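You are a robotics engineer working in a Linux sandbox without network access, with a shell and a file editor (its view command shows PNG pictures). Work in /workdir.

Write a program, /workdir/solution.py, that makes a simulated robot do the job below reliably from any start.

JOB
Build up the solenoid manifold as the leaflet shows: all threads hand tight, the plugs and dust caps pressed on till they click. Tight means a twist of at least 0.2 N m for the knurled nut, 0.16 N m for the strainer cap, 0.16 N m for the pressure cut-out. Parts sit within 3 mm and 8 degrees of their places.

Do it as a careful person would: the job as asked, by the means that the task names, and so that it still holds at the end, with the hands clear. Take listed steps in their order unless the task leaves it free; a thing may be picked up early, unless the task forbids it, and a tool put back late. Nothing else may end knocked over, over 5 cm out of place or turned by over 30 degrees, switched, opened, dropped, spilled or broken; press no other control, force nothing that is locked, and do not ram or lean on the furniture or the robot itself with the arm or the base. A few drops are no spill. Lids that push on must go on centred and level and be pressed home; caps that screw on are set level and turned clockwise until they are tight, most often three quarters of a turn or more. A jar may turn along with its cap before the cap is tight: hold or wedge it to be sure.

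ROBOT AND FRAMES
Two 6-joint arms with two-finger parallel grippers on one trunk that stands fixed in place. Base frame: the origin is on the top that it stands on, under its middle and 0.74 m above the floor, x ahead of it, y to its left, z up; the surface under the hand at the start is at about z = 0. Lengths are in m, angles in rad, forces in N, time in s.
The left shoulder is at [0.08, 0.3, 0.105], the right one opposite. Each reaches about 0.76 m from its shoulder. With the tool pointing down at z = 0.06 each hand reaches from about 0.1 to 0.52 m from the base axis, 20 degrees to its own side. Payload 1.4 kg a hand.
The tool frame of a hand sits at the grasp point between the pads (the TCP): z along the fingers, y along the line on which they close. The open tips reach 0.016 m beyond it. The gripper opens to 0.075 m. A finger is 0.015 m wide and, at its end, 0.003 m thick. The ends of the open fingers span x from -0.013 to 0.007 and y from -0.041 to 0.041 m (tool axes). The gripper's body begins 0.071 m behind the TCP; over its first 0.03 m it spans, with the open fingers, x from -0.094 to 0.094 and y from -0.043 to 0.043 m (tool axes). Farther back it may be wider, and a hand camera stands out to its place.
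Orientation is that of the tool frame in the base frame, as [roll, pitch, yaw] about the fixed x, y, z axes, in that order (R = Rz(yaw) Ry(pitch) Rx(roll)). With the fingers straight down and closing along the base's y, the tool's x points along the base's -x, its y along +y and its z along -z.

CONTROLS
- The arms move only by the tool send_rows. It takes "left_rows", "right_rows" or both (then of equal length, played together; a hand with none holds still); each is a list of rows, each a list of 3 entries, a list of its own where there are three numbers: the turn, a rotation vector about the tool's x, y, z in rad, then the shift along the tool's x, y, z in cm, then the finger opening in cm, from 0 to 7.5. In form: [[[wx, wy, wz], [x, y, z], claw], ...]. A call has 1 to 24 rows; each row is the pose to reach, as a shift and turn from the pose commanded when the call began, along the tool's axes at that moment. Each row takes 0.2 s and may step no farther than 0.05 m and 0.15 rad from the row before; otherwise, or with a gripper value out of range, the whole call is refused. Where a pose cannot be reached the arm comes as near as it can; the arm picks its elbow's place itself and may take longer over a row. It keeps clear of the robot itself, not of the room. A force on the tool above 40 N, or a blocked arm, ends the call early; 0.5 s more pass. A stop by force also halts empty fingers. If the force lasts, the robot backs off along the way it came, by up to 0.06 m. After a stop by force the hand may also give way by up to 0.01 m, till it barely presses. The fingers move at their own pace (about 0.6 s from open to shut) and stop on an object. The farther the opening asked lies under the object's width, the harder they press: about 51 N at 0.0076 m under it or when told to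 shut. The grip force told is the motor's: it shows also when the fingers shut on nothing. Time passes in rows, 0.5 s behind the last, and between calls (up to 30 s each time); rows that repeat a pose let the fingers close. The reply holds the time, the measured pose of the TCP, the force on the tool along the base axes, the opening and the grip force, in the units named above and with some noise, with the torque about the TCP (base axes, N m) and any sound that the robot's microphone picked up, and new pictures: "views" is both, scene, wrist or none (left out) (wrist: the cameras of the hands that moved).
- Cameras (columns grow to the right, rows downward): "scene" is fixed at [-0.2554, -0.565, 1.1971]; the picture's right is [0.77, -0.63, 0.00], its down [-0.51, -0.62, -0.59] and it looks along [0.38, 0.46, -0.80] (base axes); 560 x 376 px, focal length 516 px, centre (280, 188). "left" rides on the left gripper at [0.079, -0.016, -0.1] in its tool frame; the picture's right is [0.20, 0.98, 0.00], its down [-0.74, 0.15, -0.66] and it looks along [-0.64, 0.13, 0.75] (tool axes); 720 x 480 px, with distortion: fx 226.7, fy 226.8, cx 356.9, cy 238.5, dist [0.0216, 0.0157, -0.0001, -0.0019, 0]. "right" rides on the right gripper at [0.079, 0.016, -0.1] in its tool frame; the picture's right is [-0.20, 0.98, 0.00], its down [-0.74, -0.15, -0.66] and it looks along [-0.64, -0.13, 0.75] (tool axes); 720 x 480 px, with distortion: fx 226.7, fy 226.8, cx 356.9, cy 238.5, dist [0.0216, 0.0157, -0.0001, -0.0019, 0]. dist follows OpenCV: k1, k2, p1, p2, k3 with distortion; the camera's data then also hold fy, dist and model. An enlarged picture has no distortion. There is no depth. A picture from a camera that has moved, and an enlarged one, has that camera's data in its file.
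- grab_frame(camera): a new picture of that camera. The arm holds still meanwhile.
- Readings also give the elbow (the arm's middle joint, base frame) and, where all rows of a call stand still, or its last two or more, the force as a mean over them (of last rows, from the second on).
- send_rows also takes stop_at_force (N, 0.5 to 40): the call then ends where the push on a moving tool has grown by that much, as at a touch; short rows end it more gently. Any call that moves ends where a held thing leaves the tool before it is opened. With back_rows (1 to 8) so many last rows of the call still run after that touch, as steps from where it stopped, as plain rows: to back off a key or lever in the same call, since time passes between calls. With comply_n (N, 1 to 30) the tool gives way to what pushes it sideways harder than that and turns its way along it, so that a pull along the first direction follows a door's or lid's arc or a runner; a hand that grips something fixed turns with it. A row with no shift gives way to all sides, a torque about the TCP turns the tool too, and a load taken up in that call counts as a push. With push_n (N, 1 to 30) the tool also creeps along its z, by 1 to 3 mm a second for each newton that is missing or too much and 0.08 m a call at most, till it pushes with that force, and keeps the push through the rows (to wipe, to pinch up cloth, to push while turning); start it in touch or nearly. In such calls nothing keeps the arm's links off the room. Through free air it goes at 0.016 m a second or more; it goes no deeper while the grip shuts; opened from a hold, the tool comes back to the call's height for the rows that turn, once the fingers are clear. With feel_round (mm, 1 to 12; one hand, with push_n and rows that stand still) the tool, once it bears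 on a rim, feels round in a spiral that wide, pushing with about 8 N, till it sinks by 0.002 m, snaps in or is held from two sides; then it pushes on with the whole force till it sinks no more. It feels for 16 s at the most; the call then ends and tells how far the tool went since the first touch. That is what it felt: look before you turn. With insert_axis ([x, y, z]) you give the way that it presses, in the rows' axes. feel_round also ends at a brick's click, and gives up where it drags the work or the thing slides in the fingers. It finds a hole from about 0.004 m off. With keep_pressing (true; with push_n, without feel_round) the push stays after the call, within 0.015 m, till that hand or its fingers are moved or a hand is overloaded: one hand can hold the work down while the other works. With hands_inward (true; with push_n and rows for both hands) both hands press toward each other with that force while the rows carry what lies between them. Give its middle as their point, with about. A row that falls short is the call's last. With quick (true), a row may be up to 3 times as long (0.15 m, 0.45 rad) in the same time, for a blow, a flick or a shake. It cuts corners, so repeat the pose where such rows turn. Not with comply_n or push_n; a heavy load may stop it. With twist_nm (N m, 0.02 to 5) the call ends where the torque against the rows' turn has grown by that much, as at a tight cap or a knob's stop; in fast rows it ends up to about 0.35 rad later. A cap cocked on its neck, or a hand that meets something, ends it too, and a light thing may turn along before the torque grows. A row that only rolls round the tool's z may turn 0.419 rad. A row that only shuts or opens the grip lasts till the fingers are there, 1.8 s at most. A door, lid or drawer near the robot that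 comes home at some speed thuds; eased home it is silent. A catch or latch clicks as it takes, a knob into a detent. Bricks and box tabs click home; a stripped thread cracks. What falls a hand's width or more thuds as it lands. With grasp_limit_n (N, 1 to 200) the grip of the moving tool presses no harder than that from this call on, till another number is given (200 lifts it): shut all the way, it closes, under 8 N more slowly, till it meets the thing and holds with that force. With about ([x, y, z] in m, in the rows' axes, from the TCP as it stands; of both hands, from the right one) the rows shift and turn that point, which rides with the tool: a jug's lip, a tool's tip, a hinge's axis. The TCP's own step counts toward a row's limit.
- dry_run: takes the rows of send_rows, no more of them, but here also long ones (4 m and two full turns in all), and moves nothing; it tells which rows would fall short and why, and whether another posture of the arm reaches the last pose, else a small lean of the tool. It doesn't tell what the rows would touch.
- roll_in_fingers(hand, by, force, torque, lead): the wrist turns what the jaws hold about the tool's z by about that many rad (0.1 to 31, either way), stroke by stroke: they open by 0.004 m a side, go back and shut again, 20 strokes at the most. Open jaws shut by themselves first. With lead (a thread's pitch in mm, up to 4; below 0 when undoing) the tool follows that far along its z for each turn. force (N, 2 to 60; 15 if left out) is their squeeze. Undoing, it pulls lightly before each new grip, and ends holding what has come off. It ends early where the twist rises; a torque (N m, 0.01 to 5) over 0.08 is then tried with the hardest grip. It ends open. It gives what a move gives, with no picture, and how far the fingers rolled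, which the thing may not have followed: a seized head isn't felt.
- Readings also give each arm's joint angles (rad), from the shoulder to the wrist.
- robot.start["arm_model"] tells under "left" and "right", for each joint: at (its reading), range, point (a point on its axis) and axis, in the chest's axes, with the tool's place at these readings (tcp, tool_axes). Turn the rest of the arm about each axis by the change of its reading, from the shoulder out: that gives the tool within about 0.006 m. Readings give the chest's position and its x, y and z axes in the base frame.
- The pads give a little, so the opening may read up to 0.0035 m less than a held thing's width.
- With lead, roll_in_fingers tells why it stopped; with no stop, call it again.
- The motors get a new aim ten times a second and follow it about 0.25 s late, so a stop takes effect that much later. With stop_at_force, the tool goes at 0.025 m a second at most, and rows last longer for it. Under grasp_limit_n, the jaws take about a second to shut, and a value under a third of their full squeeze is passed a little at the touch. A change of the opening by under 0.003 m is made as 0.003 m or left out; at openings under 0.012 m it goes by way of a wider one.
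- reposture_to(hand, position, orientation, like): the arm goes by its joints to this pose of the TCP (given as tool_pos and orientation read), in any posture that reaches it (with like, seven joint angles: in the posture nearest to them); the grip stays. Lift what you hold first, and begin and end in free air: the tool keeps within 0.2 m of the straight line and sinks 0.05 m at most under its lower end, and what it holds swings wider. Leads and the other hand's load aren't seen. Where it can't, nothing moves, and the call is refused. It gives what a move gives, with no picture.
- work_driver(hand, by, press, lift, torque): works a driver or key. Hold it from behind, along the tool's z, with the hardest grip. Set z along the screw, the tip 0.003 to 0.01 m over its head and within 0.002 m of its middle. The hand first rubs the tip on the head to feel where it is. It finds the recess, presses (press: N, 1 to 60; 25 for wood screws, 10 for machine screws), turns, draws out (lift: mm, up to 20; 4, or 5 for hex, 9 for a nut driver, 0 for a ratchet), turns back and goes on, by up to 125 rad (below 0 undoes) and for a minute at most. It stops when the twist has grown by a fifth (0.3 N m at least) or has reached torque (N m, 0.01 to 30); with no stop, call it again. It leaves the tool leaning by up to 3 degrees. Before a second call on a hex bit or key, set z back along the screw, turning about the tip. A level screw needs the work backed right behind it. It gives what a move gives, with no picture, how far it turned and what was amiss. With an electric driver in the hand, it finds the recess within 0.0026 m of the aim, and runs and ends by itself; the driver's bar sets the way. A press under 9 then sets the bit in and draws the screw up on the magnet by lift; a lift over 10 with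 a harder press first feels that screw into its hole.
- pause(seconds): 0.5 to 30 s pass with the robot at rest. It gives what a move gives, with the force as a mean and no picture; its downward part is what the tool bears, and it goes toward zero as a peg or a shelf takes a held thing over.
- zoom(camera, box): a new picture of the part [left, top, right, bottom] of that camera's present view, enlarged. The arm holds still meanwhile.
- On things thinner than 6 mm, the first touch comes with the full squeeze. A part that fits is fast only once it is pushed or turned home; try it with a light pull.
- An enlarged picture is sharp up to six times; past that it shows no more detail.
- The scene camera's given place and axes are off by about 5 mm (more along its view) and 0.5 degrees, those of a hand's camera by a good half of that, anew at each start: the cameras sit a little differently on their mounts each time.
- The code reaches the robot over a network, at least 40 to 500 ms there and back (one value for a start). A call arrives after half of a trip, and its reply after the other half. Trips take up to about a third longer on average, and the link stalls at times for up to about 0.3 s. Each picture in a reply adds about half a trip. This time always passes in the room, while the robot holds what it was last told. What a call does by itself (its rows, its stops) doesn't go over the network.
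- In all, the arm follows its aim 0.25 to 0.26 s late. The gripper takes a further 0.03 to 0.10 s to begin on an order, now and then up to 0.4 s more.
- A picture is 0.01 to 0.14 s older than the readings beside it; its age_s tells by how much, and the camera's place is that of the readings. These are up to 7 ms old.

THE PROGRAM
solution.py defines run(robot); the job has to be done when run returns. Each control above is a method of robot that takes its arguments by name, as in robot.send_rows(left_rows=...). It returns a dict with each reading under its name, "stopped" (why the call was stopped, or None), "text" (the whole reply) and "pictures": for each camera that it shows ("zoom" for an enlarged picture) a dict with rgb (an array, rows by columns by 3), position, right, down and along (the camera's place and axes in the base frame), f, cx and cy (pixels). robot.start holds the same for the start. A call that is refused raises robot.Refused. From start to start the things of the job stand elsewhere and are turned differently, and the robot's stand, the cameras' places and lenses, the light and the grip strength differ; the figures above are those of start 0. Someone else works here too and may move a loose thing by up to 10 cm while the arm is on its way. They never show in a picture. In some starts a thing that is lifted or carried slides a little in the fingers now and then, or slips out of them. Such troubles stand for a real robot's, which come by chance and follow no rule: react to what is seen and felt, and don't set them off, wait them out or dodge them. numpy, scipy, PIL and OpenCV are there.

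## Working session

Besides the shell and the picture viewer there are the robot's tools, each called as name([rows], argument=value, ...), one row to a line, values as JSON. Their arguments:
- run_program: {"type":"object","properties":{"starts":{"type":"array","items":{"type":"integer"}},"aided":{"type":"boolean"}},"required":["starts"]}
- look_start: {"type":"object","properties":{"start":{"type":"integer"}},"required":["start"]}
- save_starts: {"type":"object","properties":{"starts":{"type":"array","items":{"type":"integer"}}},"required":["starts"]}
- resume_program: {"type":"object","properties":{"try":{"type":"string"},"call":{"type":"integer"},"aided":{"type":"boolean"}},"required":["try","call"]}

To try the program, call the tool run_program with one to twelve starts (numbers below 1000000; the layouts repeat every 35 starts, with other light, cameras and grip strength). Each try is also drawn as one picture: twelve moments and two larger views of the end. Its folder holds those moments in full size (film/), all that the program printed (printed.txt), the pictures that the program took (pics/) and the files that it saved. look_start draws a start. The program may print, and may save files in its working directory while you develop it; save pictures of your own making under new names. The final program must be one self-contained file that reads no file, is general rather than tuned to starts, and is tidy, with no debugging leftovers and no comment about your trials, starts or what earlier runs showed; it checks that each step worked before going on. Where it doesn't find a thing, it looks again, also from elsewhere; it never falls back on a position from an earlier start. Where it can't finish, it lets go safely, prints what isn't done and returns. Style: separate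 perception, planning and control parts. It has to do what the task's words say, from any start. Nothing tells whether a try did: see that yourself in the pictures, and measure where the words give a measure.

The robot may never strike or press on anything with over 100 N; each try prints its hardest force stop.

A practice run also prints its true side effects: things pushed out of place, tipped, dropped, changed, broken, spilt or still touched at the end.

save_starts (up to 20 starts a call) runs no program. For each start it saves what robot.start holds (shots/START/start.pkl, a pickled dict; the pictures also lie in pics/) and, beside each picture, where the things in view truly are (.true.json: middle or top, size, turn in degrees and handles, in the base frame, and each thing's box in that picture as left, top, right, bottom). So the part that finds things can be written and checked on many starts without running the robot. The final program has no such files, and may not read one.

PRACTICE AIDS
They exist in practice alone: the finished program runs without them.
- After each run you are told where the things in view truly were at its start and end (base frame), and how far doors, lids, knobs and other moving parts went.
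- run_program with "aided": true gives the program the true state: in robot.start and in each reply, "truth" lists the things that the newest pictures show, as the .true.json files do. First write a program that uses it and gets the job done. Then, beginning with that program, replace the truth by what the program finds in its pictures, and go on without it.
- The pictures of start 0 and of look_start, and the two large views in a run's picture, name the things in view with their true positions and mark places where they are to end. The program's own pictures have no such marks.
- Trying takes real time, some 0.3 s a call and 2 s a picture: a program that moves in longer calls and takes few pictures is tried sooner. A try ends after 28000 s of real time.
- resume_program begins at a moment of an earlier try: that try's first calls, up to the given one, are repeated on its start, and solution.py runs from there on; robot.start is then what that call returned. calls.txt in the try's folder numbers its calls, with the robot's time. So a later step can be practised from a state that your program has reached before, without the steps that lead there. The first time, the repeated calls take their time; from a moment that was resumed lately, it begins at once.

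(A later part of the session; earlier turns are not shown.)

```bash
cd /workdir && cat src/i_control.py && cat src/g_finder.py
```

```text
# =====================================================================================================================
# Control: moving one arm, and the moves that put a part on its seat
# =====================================================================================================================


class Trouble(Exception):
    """Something went otherwise than planned."""


class Stopped(Trouble):
    """The robot ended a move early."""


class Arm:
    """Moves an arm in true poses. Its commands lead the readings by what friction and weight hold the joints back."""

    MOST_LEAD = 0.025
    STIFFNESS = np.array([80, 90, 90, 10, 10, 10])  # N m per radian that a joint lags behind its command.
    FULL_GRIP = 50

    def __init__(self, robot, world, side):
        self.robot, self.world, self.side, self.model = robot, world, side, world.models[side]
        self.command, self.lead, self.opening = self.joints, np.zeros(6), WIDEST
        self.doubt, self.clicked, self.reply = 0.0, False, robot.start

    @property
    def joints(self):
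        return self.world.joints[self.side]

    @property
    def tool(self):
        return self.model.tool(self.joints).frame

    @property
    def gap(self):
        return self.world.gaps[self.side]

    def reading(self, name):
        return self.reply[f"{self.side}_{name}"]

    def joints_for(self, tools):
        joints, room = self.model.inverse(np.reshape(tools, (-1, 4, 4)))
        if room.min() < 0.003:
            raise Trouble("a pose is out of reach")
        return joints

    def send(self, commands, **options):
        """Plays rows of joint commands."""
        chain = self.model.chain
        commands = np.clip(commands, chain.limits[:, 0] + 0.004, chain.limits[:, 1] - 0.004)
        for rows in np.array_split(commands, 1 + (len(commands) - 1) // 24):
            steps = inv(chain.forward(self.command)) @ chain.forward(rows)
            entries = [[rotvec(step).tolist(), (100 * step[:3, 3]).tolist(), 100 * float(self.opening)] for step in steps]
            try:
                self.reply = reply = self.robot.send_rows(**{self.side + "_rows": entries}, **options)
            except self.robot.Refused as refusal:
                raise Trouble(f"a move was refused: {refusal}") from refusal
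            self.world.read(reply)
            self.command = rows[-1]
            self.clicked |= any(sound in str(reply.get("heard")) for sound in ("snap", "click"))
            if reply["stopped"] or "out of reach" in reply["text"]:
                self.command, self.lead, self.doubt = self.joints, np.zeros(6), 1.0
                raise Stopped(reply["stopped"] or "the arm fell short")

    def reckon(self):
        """After a stop the command is not known; in free air it lies close to the reading."""
        self.command = self.command + self.doubt * (self.joints - self.command)
        self.doubt /= 1 + self.doubt

    def rows_along(self, postures, paces):
        """Picks rows from close postures so that each step is allowed and moves the hand by about its pace (m)."""
        tools = self.model.chain.forward(postures)
        shifts = np.linalg.norm(np.diff(tools[:, :3, 3], axis=0), axis=1)
        turns = Rotation.from_matrix(tools[1:, :3, :3] @ tools[:-1, :3, :3].transpose(0, 2, 1)).magnitude()
        swings = np.abs(np.diff(postures, axis=0)).max(1)
        efforts = np.max([shifts / 0.042, turns / 0.13, (shifts + 0.06 * swings) / paces], axis=0)
        efforts = np.r_[0, np.cumsum(efforts + 1e-9)]
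        marks = np.linspace(0, efforts[-1], 2 + int(efforts[-1]))[1:]
        return np.array([np.interp(marks, efforts, column) for column in postures.T]).T

    def travel(self, goal, opening=None):
        """Goes to a posture along a free path, the slower the nearer it comes to anything or to its end."""
        space = Space(self.world, self.side, self.gap if opening is None else max(self.gap, opening))
        path = space.route(self.joints, goal)
        if path is None:
            raise Trouble("there is no free way")
        postures, marks = space.along(path, 0.004)
        room = np.minimum(np.interp(marks, marks[::4], space.clearance(postures[::4])), 0.6 * (marks[-1] - marks))
        postures += np.linspace(self.command - self.joints, np.zeros(6), len(postures))
        self.opening, self.lead = self.opening if opening is None else opening, np.zeros(6)
        self.send(np.r_[self.rows_along(postures, np.clip(1.5 * room[1:], 0.012, 0.07)), [goal]],
                  **({} if opening is None else {"grasp_limit_n": self.FULL_GRIP}))
        self.reckon()

    def follow(self, tools, pace=0.012, rests=2, **options):
        """Moves the command through true poses that lie close together."""
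        rows = self.rows_along(np.r_[[self.command], self.joints_for(tools) + self.lead], pace)
        self.send(np.r_[rows, rows[[-1] * rests]], **options)

    def glide(self, tool, pace=0.012, rests=2):
        """Moves the command along a straight line to a true pose."""
        start = self.model.tool(self.command - self.lead).frame
        way = difference(tool, start)
        self.follow([nudged(start, share * way) for share in np.linspace(0, 1, 12)[1:]], pace, rests)

    def correct(self, tool, within, tries):
        """In free air, makes up for the joints' lag until the tool is at a true pose to within a distance (m)."""
        for left in range(tries, -1, -1):
            self.lead = np.clip(self.command - self.joints, -self.MOST_LEAD, self.MOST_LEAD)
            if not left or np.linalg.norm(difference(tool, self.tool) * [1, 1, 0.4, 0.02, 0.02, 0.01]) < within:
                break
            self.glide(tool, 0.004)

    def settle(self, tool, within, pace=0.012, tries=4):
        self.glide(tool, pace)
        self.correct(tool, within, tries)

    def rise(self, height):
        """Goes straight up by a height, or by as much of it as is in reach."""
        tools = np.array([shifted(self.tool, share * height * Z) for share in np.linspace(0, 1, 9)])
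        reached = np.cumprod(self.model.inverse(tools)[1] > 0.005).sum()
        if reached > 1:
            self.glide(tools[reached - 1], rests=1)

    def work_fingers(self, opening, done, **options):
        self.opening = opening
        for _ in range(4):
            with contextlib.suppress(Stopped):
                self.send(self.command[None], **options)
            if done():
                break

    def grip(self, force, narrowest=0.0):
        def done():
            return self.gap < narrowest + 1 * MM or self.reading("finger_force") > 0.75 * min(force, 35)

        self.work_fingers(narrowest, done, grasp_limit_n=force)

    def release(self, opening):
        self.work_fingers(opening, lambda: self.gap > opening - 1.5 * MM)
        self.reckon()

    def holds(self, width):
        return -6.5 * MM < self.gap - width < 3 * MM

    def push(self, point, force, rocking=0.0):
        """Leans down on a point ever harder, and then rocks to and fro (m), until something clicks; eases off again."""
        jacobian = self.model.chain.jacobian(self.joints + self.model.error(self.joints[None])[0])
        give = jacobian.T @ np.r_[-Z, np.cross(point - self.tool[:3, 3], -Z)] / self.STIFFNESS
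        eased, floor = self.command, self.tool[2, 3] - 11 * MM

        def lean(*commands, pace=0.008):
            rows = self.rows_along(Space.along([self.command, *commands], 1 * MM)[0], pace)
            self.send(np.r_[rows, rows[[-1, -1]]])

        with contextlib.suppress(Stopped):
            for _ in range(7):
                missing = force - self.reading("contact_force")[2]
                if not self.clicked and missing > 2 and self.tool[2, 3] > floor:
                    lean(self.command + min(missing, 10) * give)
            for way in (X, Y) if rocking else ():
                swing = np.linalg.solve(jacobian, np.r_[rocking * way, 0, 0, 0])
                if not self.clicked:
                    lean(self.command + swing, self.command - swing, self.command, pace=0.002)
            lean(eased, pace=0.02)


class Seating:
    """Puts a held part onto its seat. Heights are those of the part's foot over the bench, in millimetres."""

    OVERSHOOT = 3.5  # How far below a height the command goes, so that the lagging arm gets there.
    PUSH = 34  # N with which a part is pressed on at the most.
    TWIST = 0.26  # N m from which on a thread counts as tight.
    RUNNING_GRIP, WRINGING_GRIP = 30, 40  # N; the fingers slip round a part at about 0.01 N m for each.

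    def __init__(self, arm, part, hold):
        self.arm, self.world, self.part, self.hold, self.step = arm, arm.world, part, hold, hold.station.step
        arm.clicked = False

    @property
    def in_hand(self):
        return self.world.belief.values[self.part]

    @property
    def height(self):
        return (self.arm.tool @ self.in_hand)[2, 3] / MM

    @property
    def turn(self):
        """How far clockwise the hand has turned from its hold."""
        return (0.6 - heading((self.arm.tool @ inv(self.tool(0)))[:, 0])) % (2 * np.pi) - 0.6

    def tool(self, height, turn=0.0):
        return self.world.seat(self.step, height) @ self.hold.spin @ pose(turn=-turn * Z) @ inv(self.in_hand)

    def hover(self, over, within):
        self.arm.settle(self.tool(self.step.mouth + over), within, 0.004)

    def lower(self, height):
        """Lets the part down to a height, and stirs it in growing circles where it catches."""
        start = max(self.height, height)
        for stage in np.linspace(start, height, 2 + int((start - height) / 14))[1:]:
            for radius in (0, 1.5 * MM, 3 * MM, 4.5 * MM):
                if radius:
                    self.stir(radius)
                self.arm.glide(self.tool(stage - self.OVERSHOOT), 0.003)
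                if self.height < stage + 1.8:
                    break
            else:
                raise Trouble(f"the {self.part.kind.name} catches on its seat")

    def stir(self, radius):
        height, twist = self.height - self.OVERSHOOT, 0 if self.part.kind.turned else 4 * DEG
        self.arm.follow([shifted(self.tool(height, twist * np.sin(k * np.pi / 4.75)),
                                 radius * min(1, (1 + k) / 3, (19 - k) / 3) * np.array([np.cos(k), np.sin(k), 0]))
                         for k in range(20)], 0.005)

    def press(self):
        """Presses the part on as hard as the grip bears; tells whether it clicked."""
        if not self.arm.clicked:
            thin = self.part.kind is not PLUG
            self.arm.grip(self.part.kind.squeeze if thin else 2 * self.arm.FULL_GRIP)
            self.arm.push(self.world.seat(self.step, self.height)[:3, 3], 20 if thin else self.PUSH)
        return self.arm.clicked

    def poke(self):
        """Presses the part, once it is let go, home with the shut finger tips; tells whether it clicked."""
        arm, turn = self.arm, self.arm.tool[:3, :3]
        top = self.world.seat(self.step, self.step.rest)[:3, 3] + self.part.kind.height * Z
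        lowest = np.interp(turn[2, 0], [-0.05, 0.05], [FINGER_FRONT, FINGER[0][1]])
        tool = pose(top - turn @ np.array([lowest * MM, 0, TIP]), turn)
        arm.settle(shifted(tool, 7 * MM * Z), 1.5 * MM, tries=2)
        arm.grip(30)
        arm.settle(shifted(tool, 3 * MM * Z), 0.7 * MM, 0.004)
        arm.glide(shifted(tool, -self.OVERSHOOT * MM * Z), 0.003)
        arm.push(top, self.PUSH, 6 * MM)
        arm.rise(15 * MM)
        arm.release(self.hold.opening)
        return arm.clicked

    def screw(self, fresh):
        """Turns the part stroke by stroke until it resists, and again with a new grip; tells whether it did.

        A fresh part that sits badly in the hand is only started on its thread, so that it can be gripped anew."""
        step, first, turned, resisted = self.step, min(self.height, self.step.rest), 0.0, False
        badly_held = fresh and not self.world.sits_as(self.part, self.part.grasp, 0.6)
        self.arm.grip(self.RUNNING_GRIP)
        while turned < (3 if badly_held else step.turn + 25):
            height = np.interp(turned + self.hold.stroke / 2, [0, step.turn], [first, step.seat])
            if turned:
                self.regrip(height, self.WRINGING_GRIP if resisted else self.RUNNING_GRIP)
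            # The last stroke runs out without a stop, since a stop would let the hand twist back.
            if resisted and self.stroke(height, min(self.hold.stroke, 0.45), 0.003):
                return True
            resisted = not resisted and self.stroke(height, self.hold.stroke, 0.01, twist_nm=self.TWIST)
            turned += max(self.turn, 0.1)
        return False

    def stroke(self, height, angle, pace, **options):
        """Turns the part clockwise with a light push; tells whether it resisted with the twist."""
        try:
            self.arm.follow([self.tool(height - 1.5, turn) for turn in np.linspace(0, angle, 24)], pace, **options)
        except Stopped as stop:
            if "torque" not in str(stop):
                raise
            return True
        return self.arm.reading("torque")[2] > self.TWIST

    def regrip(self, height, force):
        self.arm.release(self.hold.opening)
        self.arm.follow([self.tool(height, turn) for turn in np.linspace(max(self.turn, 0), 0, 24)], 0.02)
        self.arm.correct(self.tool(height), 1.2 * MM, 2)
        self.arm.grip(force)
        if not self.arm.holds(self.hold.grasp.width):
            raise Trouble(f"the {self.part.kind.name} is no longer between the fingers")

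    def leave(self):
        """Lets go of the part on its seat and draws the hand out."""
        step = self.step
        self.arm.release(self.hold.opening)
        self.world.mount(self.part, step, 4 * MM)
        self.arm.rise(self.hold.station.lift + (step.rest - step.seat) * MM)
# =====================================================================================================================
# Perception: finding the parts
# =====================================================================================================================

CELL = 3 * MM
GRID = np.stack(np.meshgrid(np.arange(-0.15, 0.8, CELL), np.arange(-0.9, 0.9, CELL), indexing="ij"), -1)
GRID = np.dstack([GRID, np.full(GRID.shape[:2], 12 * MM)])

# The merit is the area (square mm) whose colour a part explains, and the quality the share of its edges that is seen.
Sighting = collections.namedtuple("Sighting", "view kind frame flat merit quality fitted", defaults=[0, None])


class Finder:
    """Tells which part lies where, and keeps track of how much of the bench has been looked at."""

    def __init__(self, eyes):
        self.eyes, self.world = eyes, eyes.world
        self.unseen, self.disproved = np.ones(GRID.shape[:2], bool), []

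    def restart(self):
        self.unseen[:] = True

    def spots(self, centre):
        """The middles of the stretches of bench that no picture has shown, large ones near a centre first."""
        world, points = self.world, GRID.reshape(-1, 3) + 8 * MM * Z
        local = apply(inv(world.frame(world.manifold)), points)
        free = clearances([*world.hulls(), *world.fixtures(), *world.standing()], points, np.zeros(len(points)), 0.01)
        likely = (free > 4 * MM) & (np.abs(local[:, :2] - (0, -0.03)) < (0.65, 0.35)).all(1)
        likely = np.float32(likely * np.exp(-np.linalg.norm(points - centre, axis=1) / 0.2)).reshape(GRID.shape[:2])
        while (wide := cv2.erode(likely * self.unseen, np.ones((5, 5)))).any():
            spot = GRID.reshape(-1, 3)[(cv2.GaussianBlur(wide, (0, 0), 0.04 / CELL) * (wide > 0)).argmax()]
            yield spot
            self.unseen &= np.linalg.norm(GRID - spot, axis=-1) > 0.04

    def floors(self, points):
        """The height of what lies under each point: the bench, the manifold's plate or the holder."""
        local = apply(inv(self.world.frame(self.world.manifold)), points)
        return np.max([(solid.middle[2] + solid.half[2]) * (np.abs(local - solid.middle) < solid.half)[:, :2].all(1)
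                       for solid in (MANIFOLD.solids[0], HOLDER.solids[0])], axis=0)

    def hovering(self, kind, frame):
        """How far a part in a pose would be over what lies under it."""
        corners = apply(frame, kind.hull.corners)
        return (corners[:, 2] - self.floors(0.85 * corners + 0.15 * corners.mean(0))).min()

    def crowded(self, points, without, within):
        """Whether any of the points is that near to something which a part could lean or lie on."""
        bodies = [*self.world.hulls(without=without), *self.world.fixtures()]
        return clearances(bodies, points, np.zeros(len(points)), within).min() < within

    def blots(self, view):
        """Places in a view whose colour nothing known explains, each with the colours that are found there."""
        pixels = view.project(GRID)
        distance = np.linalg.norm(GRID - view.eye, axis=-1)
        inside = view.inside(pixels) & ((GRID - view.eye) @ view.camera[:3, 2] > 0.03)
        behind, depth = np.full(inside.shape, ANY), np.zeros(inside.shape)
        depth[inside], behind[inside], _ = cast([*self.world.bodies(), *view.robot], view.eye, view.rays(pixels[inside]))
        suits = np.zeros((ANY + 1, *inside.shape), np.float32)
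        suits[:, inside] = view.suits(slice(None), pixels[inside])
        known = np.max([suits[c] * cv2.dilate(np.uint8(behind == c), np.ones((3, 3))) for c in np.unique(behind)], axis=0)
        clear = inside & (depth > distance - 0.01) & (view.f / distance > 450)
        self.unseen &= ~cv2.erode(np.uint8(clear), np.ones((5, 5))).astype(bool)
        colours = sorted({kind.colour for kind in KINDS})
        maps = np.array([cv2.GaussianBlur(suits[c] * (1 - known), (0, 0), 6 * MM / CELL) for c in colours])
        strength = maps.max(0)
        peaks = (strength == cv2.dilate(strength, np.ones((9, 9)))) & (strength > 0.15) & (depth > distance - 0.06)
        peaks = sorted(map(tuple, np.argwhere(peaks)), key=lambda peak: -strength[peak])[:20]
        return [(GRID[peak], [c for c, level in zip(colours, maps) if level[peak] > 0.4 * strength[peak]])
                for peak in peaks]

    def guesses(self, view, place, kind, rests, levels, others, reach):
        """Sightings by colour alone, for ways of resting on levels near a place; the best first."""
        sightings = []
        for rest, level in itertools.product(rests, levels):
            centre = view.on_plane(view.project(place), level + apply(rest, kind.hull.middle)[2])[0]
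            found = match(view, kind.shape, resting_frames(kind, (*centre[:2], level), [rest]), others, reach)[0]
            merit = found.gain * found.quality * (found.quality > 0.5 and found.shown > 0.45)
            sightings.append(Sighting(view, kind, found.frame, rests is kind.rests, merit))
        return sorted(sightings, key=lambda found: -found.merit)

    def judged(self, guess, without, perched):
        """A guess fitted to the edges, with less credit for a pose that is unusual or that the part could not keep."""
        view, kind, frame = guess[:3]
        spread = (resting_spread(frame, kind, 4 * MM, flat=guess.flat) + model_error(view, frame, kind.shape)
                  + spread_of(1.5 * MM, 0.5 * DEG))
        centre = pose(apply(frame, kind.hull.middle))
        starts = [centre @ pose(turn=swing * DEG * Z) @ inv(centre) @ frame for swing in (0, -5, 5)]
        found = best_fit(view, Body(kind.shape, frame), self.world.bodies(without), spread, 12, 0.65, starts, 2)
        if guess.flat:
            swing = rotvec(found.frame @ inv(frame))[2]
            frame = pose(found.frame[:3, 3] * (1, 1, 0) + frame[2, 3] * Z, rot(swing * Z) @ frame[:3, :3])
        else:
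            sight = unit(apply(found.frame, kind.hull.middle) - view.eye)
            frame = shifted(found.frame, -sight / sight[2] * (not perched) * self.hovering(kind, found.frame))
        usual = guess.flat and abs(frame[2, 2] - kind.rests[0][2, 2]) < 0.1 and abs(frame[2, 1]) < 0.1
        borne = perched or abs(self.hovering(kind, frame)) < 2 * MM
        core = apply(frame, 0.6 * kind.hull.corners + 0.4 * kind.hull.middle)
        doubts = (0.06 + 40 / guess.merit) * (not usual) + 0.15 * (not borne) + 0.3 * self.crowded(core, without, 0.1 * MM)
        return guess._replace(frame=frame, quality=(found.quality - doubts) * (found.count > 30), fitted=found.frame)

    def identify(self, view, place, kinds, reach, without=None, perched=False):
        """The part that best explains the picture near a place; a perched one may lie on top of something."""
        others, levels = self.world.bodies(without), set(self.floors(place + 0.02 * np.array([X, Y, -X, -Y, 0 * Z])))
        levels |= {0.025, 0.04, 0.055} if perched and self.crowded(place[None], without, 0.03) else set()

        def best_of(guesses):
            return max((self.judged(guess, without, perched) for guess in guesses[:8] if guess.merit > 0.5 * guesses[0].merit),
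                       key=lambda found: found.quality)

        guesses = max((self.guesses(view, place, kind, kind.rests, levels, others, max(reach, 0.8 * kind.shape.radius))
                       for kind in kinds), key=lambda guesses: guesses[0].merit)
        if guesses[0].merit < 60:
            return guesses[0]
        best = best_of(guesses)
        if best.quality < 0.55:
            corners = apply(best.frame, best.kind.hull.corners)
            guesses = self.guesses(view, corners.mean(0), best.kind, best.kind.leanings, [corners[:, 2].min()], others, reach)
            if guesses[0].merit > best.merit * 0.8:
                best = max(best, best_of(guesses), key=lambda found: found.quality)
        return best

    def register(self, part, sighting):
        """Takes a sighting as a part's pose."""
        self.world.put(part, "bench", sighting.frame, resting_spread(sighting.frame, part.kind, flat=sighting.flat))
        if not self.eyes.measure_thing(sighting.view, part, 0.35, starts=[sighting.fitted]):
            part.parent = None
        return part.parent is not None

    def taken(self, place):
        return clearances(self.world.hulls(), place[None], np.zeros(1), 0.01)[0] < 5 * MM

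    def detect(self, views, perched=False):
        """Looks for the missing parts in views that their cameras still have; the best explanations go first."""
        wanted, places, sightings = {part.kind.colour for part in self.world.missing()}, [], []
        for view in views:
            for place, colours in self.blots(view):
                passed = places + (self.disproved if view.name == "scene" else [])
                if (wanted.intersection(colours) and not self.taken(place)
                        and all(np.linalg.norm((place - other)[:2]) > 0.015 for other in passed)):
                    places.append(place)
                    near = view if view.scale(place) > 1500 else self.eyes.take(view.name, place, 0.2)
                    kinds = [kind for kind in KINDS if kind.colour in colours]
                    sightings.append(self.identify(near, place, kinds, 0.018, perched=perched))
        for found in sorted(sightings, key=lambda found: -found.merit * found.quality):
            part = next((part for part in self.world.missing() if part.kind is found.kind), None)
            middle = apply(found.frame, found.kind.hull.middle)
            if found.merit > 70 and not self.taken(middle):
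                if not (part and found.quality > (0.45 if perched else 0.55) and self.register(part, found)):
                    self.unseen |= np.linalg.norm((GRID - middle)[..., :2], axis=-1) < 0.03

    def confirm(self, view, part):
        """Finds a loose part afresh near where it is thought to be; one that is not there counts as missing."""
        middle, reach = self.world.middle(part), np.clip(self.eyes.doubt(view, part), 0.012, 0.03)
        perched = self.hovering(part.kind, self.world.frame(part)) > 0.01
        found = self.identify(view, middle, [part.kind], reach, part, perched)
        self.world.lose(part)
        if found.quality > 0.33 and self.register(part, found):
            return True
        self.disproved.append(middle)
        return False

    def absent(self, view, part):
        """Whether a view plainly shows that a part is not where it is thought to be."""
        self.eyes.refresh(view)
        return presence(view, Body(part.shape, self.world.frame(part)), self.world.bodies(part)) < -0.2

    def check(self, view, part, **options):
        """Measures a part where it is thought to be and tells whether that worked; an absent one counts as missing."""
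        if self.eyes.measure_thing(view, part, 0.45, **options):
            return True
        if self.absent(view, part):
            self.world.lose(part)
        return False

    def confirm_mounted(self, view, part):
        """Measures a part on its seat, or higher up where it may have stuck."""
        world, step = self.world, part.step
        self.eyes.measure_thing(view, world.manifold)
        if self.eyes.measure_thing(view, part, 0.45, retries=6):
            return True
        world.mount(part, step, 30 * MM)
        starts = [world.seat(step, height) for height in np.arange(step.seat, step.mouth + 5, 6)]
        if self.eyes.measure_thing(view, part, 0.55, starts=starts):
            return True
        world.mount(part, step, 4 * MM)
        return False

    def confirm_held(self, view, part):
        """Measures how a part sits in the hand, also if it has slid there."""
        if self.eyes.measure_thing(view, part, 0.55):
            return True
        frame = self.world.belief.values[part]
        self.world.put(part, part.parent, frame, grip_spread(frame, 4 * MM, 8 * DEG))
        return self.eyes.measure_thing(view, part, 0.3, retries=8)
```

```bash
cd /workdir && ls runs/028_start0 runs/028_start1; ls -la --time-style=full-iso runs | tail -5; ls dev tools; tail -5 runs/028_start0/printed.txt
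```

```text
runs/028_start0:
calls.txt
film
film.png
log.txt
pics
printed.txt
selfcol.pkl
solution.py

runs/028_start1:
calls.txt
film
film.png
log.txt
pics
printed.txt
selfcol.pkl
solution.py
drwxr-xr-x  4 agent agent 4096 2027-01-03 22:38:43.770124158 +0000 027_start7
drwxr-xr-x  4 agent agent 4096 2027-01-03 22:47:08.450145445 +0000 027_start8
drwxr-xr-x  4 agent agent 4096 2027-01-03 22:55:13.958165923 +0000 027_start9
drwxr-xr-x  4 agent agent 4096 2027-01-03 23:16:20.538219345 +0000 028_start0
drwxr-xr-x  4 agent agent 4096 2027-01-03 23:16:26.962219616 +0000 028_start1
dev:
MP.pkl
PP.pkl
ba.py
ba006.pkl
ba1.py
batch.py
cmdfit.py
col0.py
collect_survey.py
colours.py
common0.py
common1.py
digest.py
err.pkl
err0.py
exp1.py
exp2.py
fing.pkl
ident_eval.py
ident_pics.py
ident_show.py
kin0.py
lib0.py
lib1.py
lib2.py
logging_layer.py
man0.py
man1.py
manifolds.pkl
mk.py
parts0.py
parts1.py
plan_sim.py
refit.py
rl.py
seg.sh
selfcol.py
selfcol2.py
show.py
subset.py
surv_eval.py
survey.py
sysid.py
vis0.py

tools:
flakes.py
mont.py
ops.sh
ops2.sh
sub.py
view.py
```

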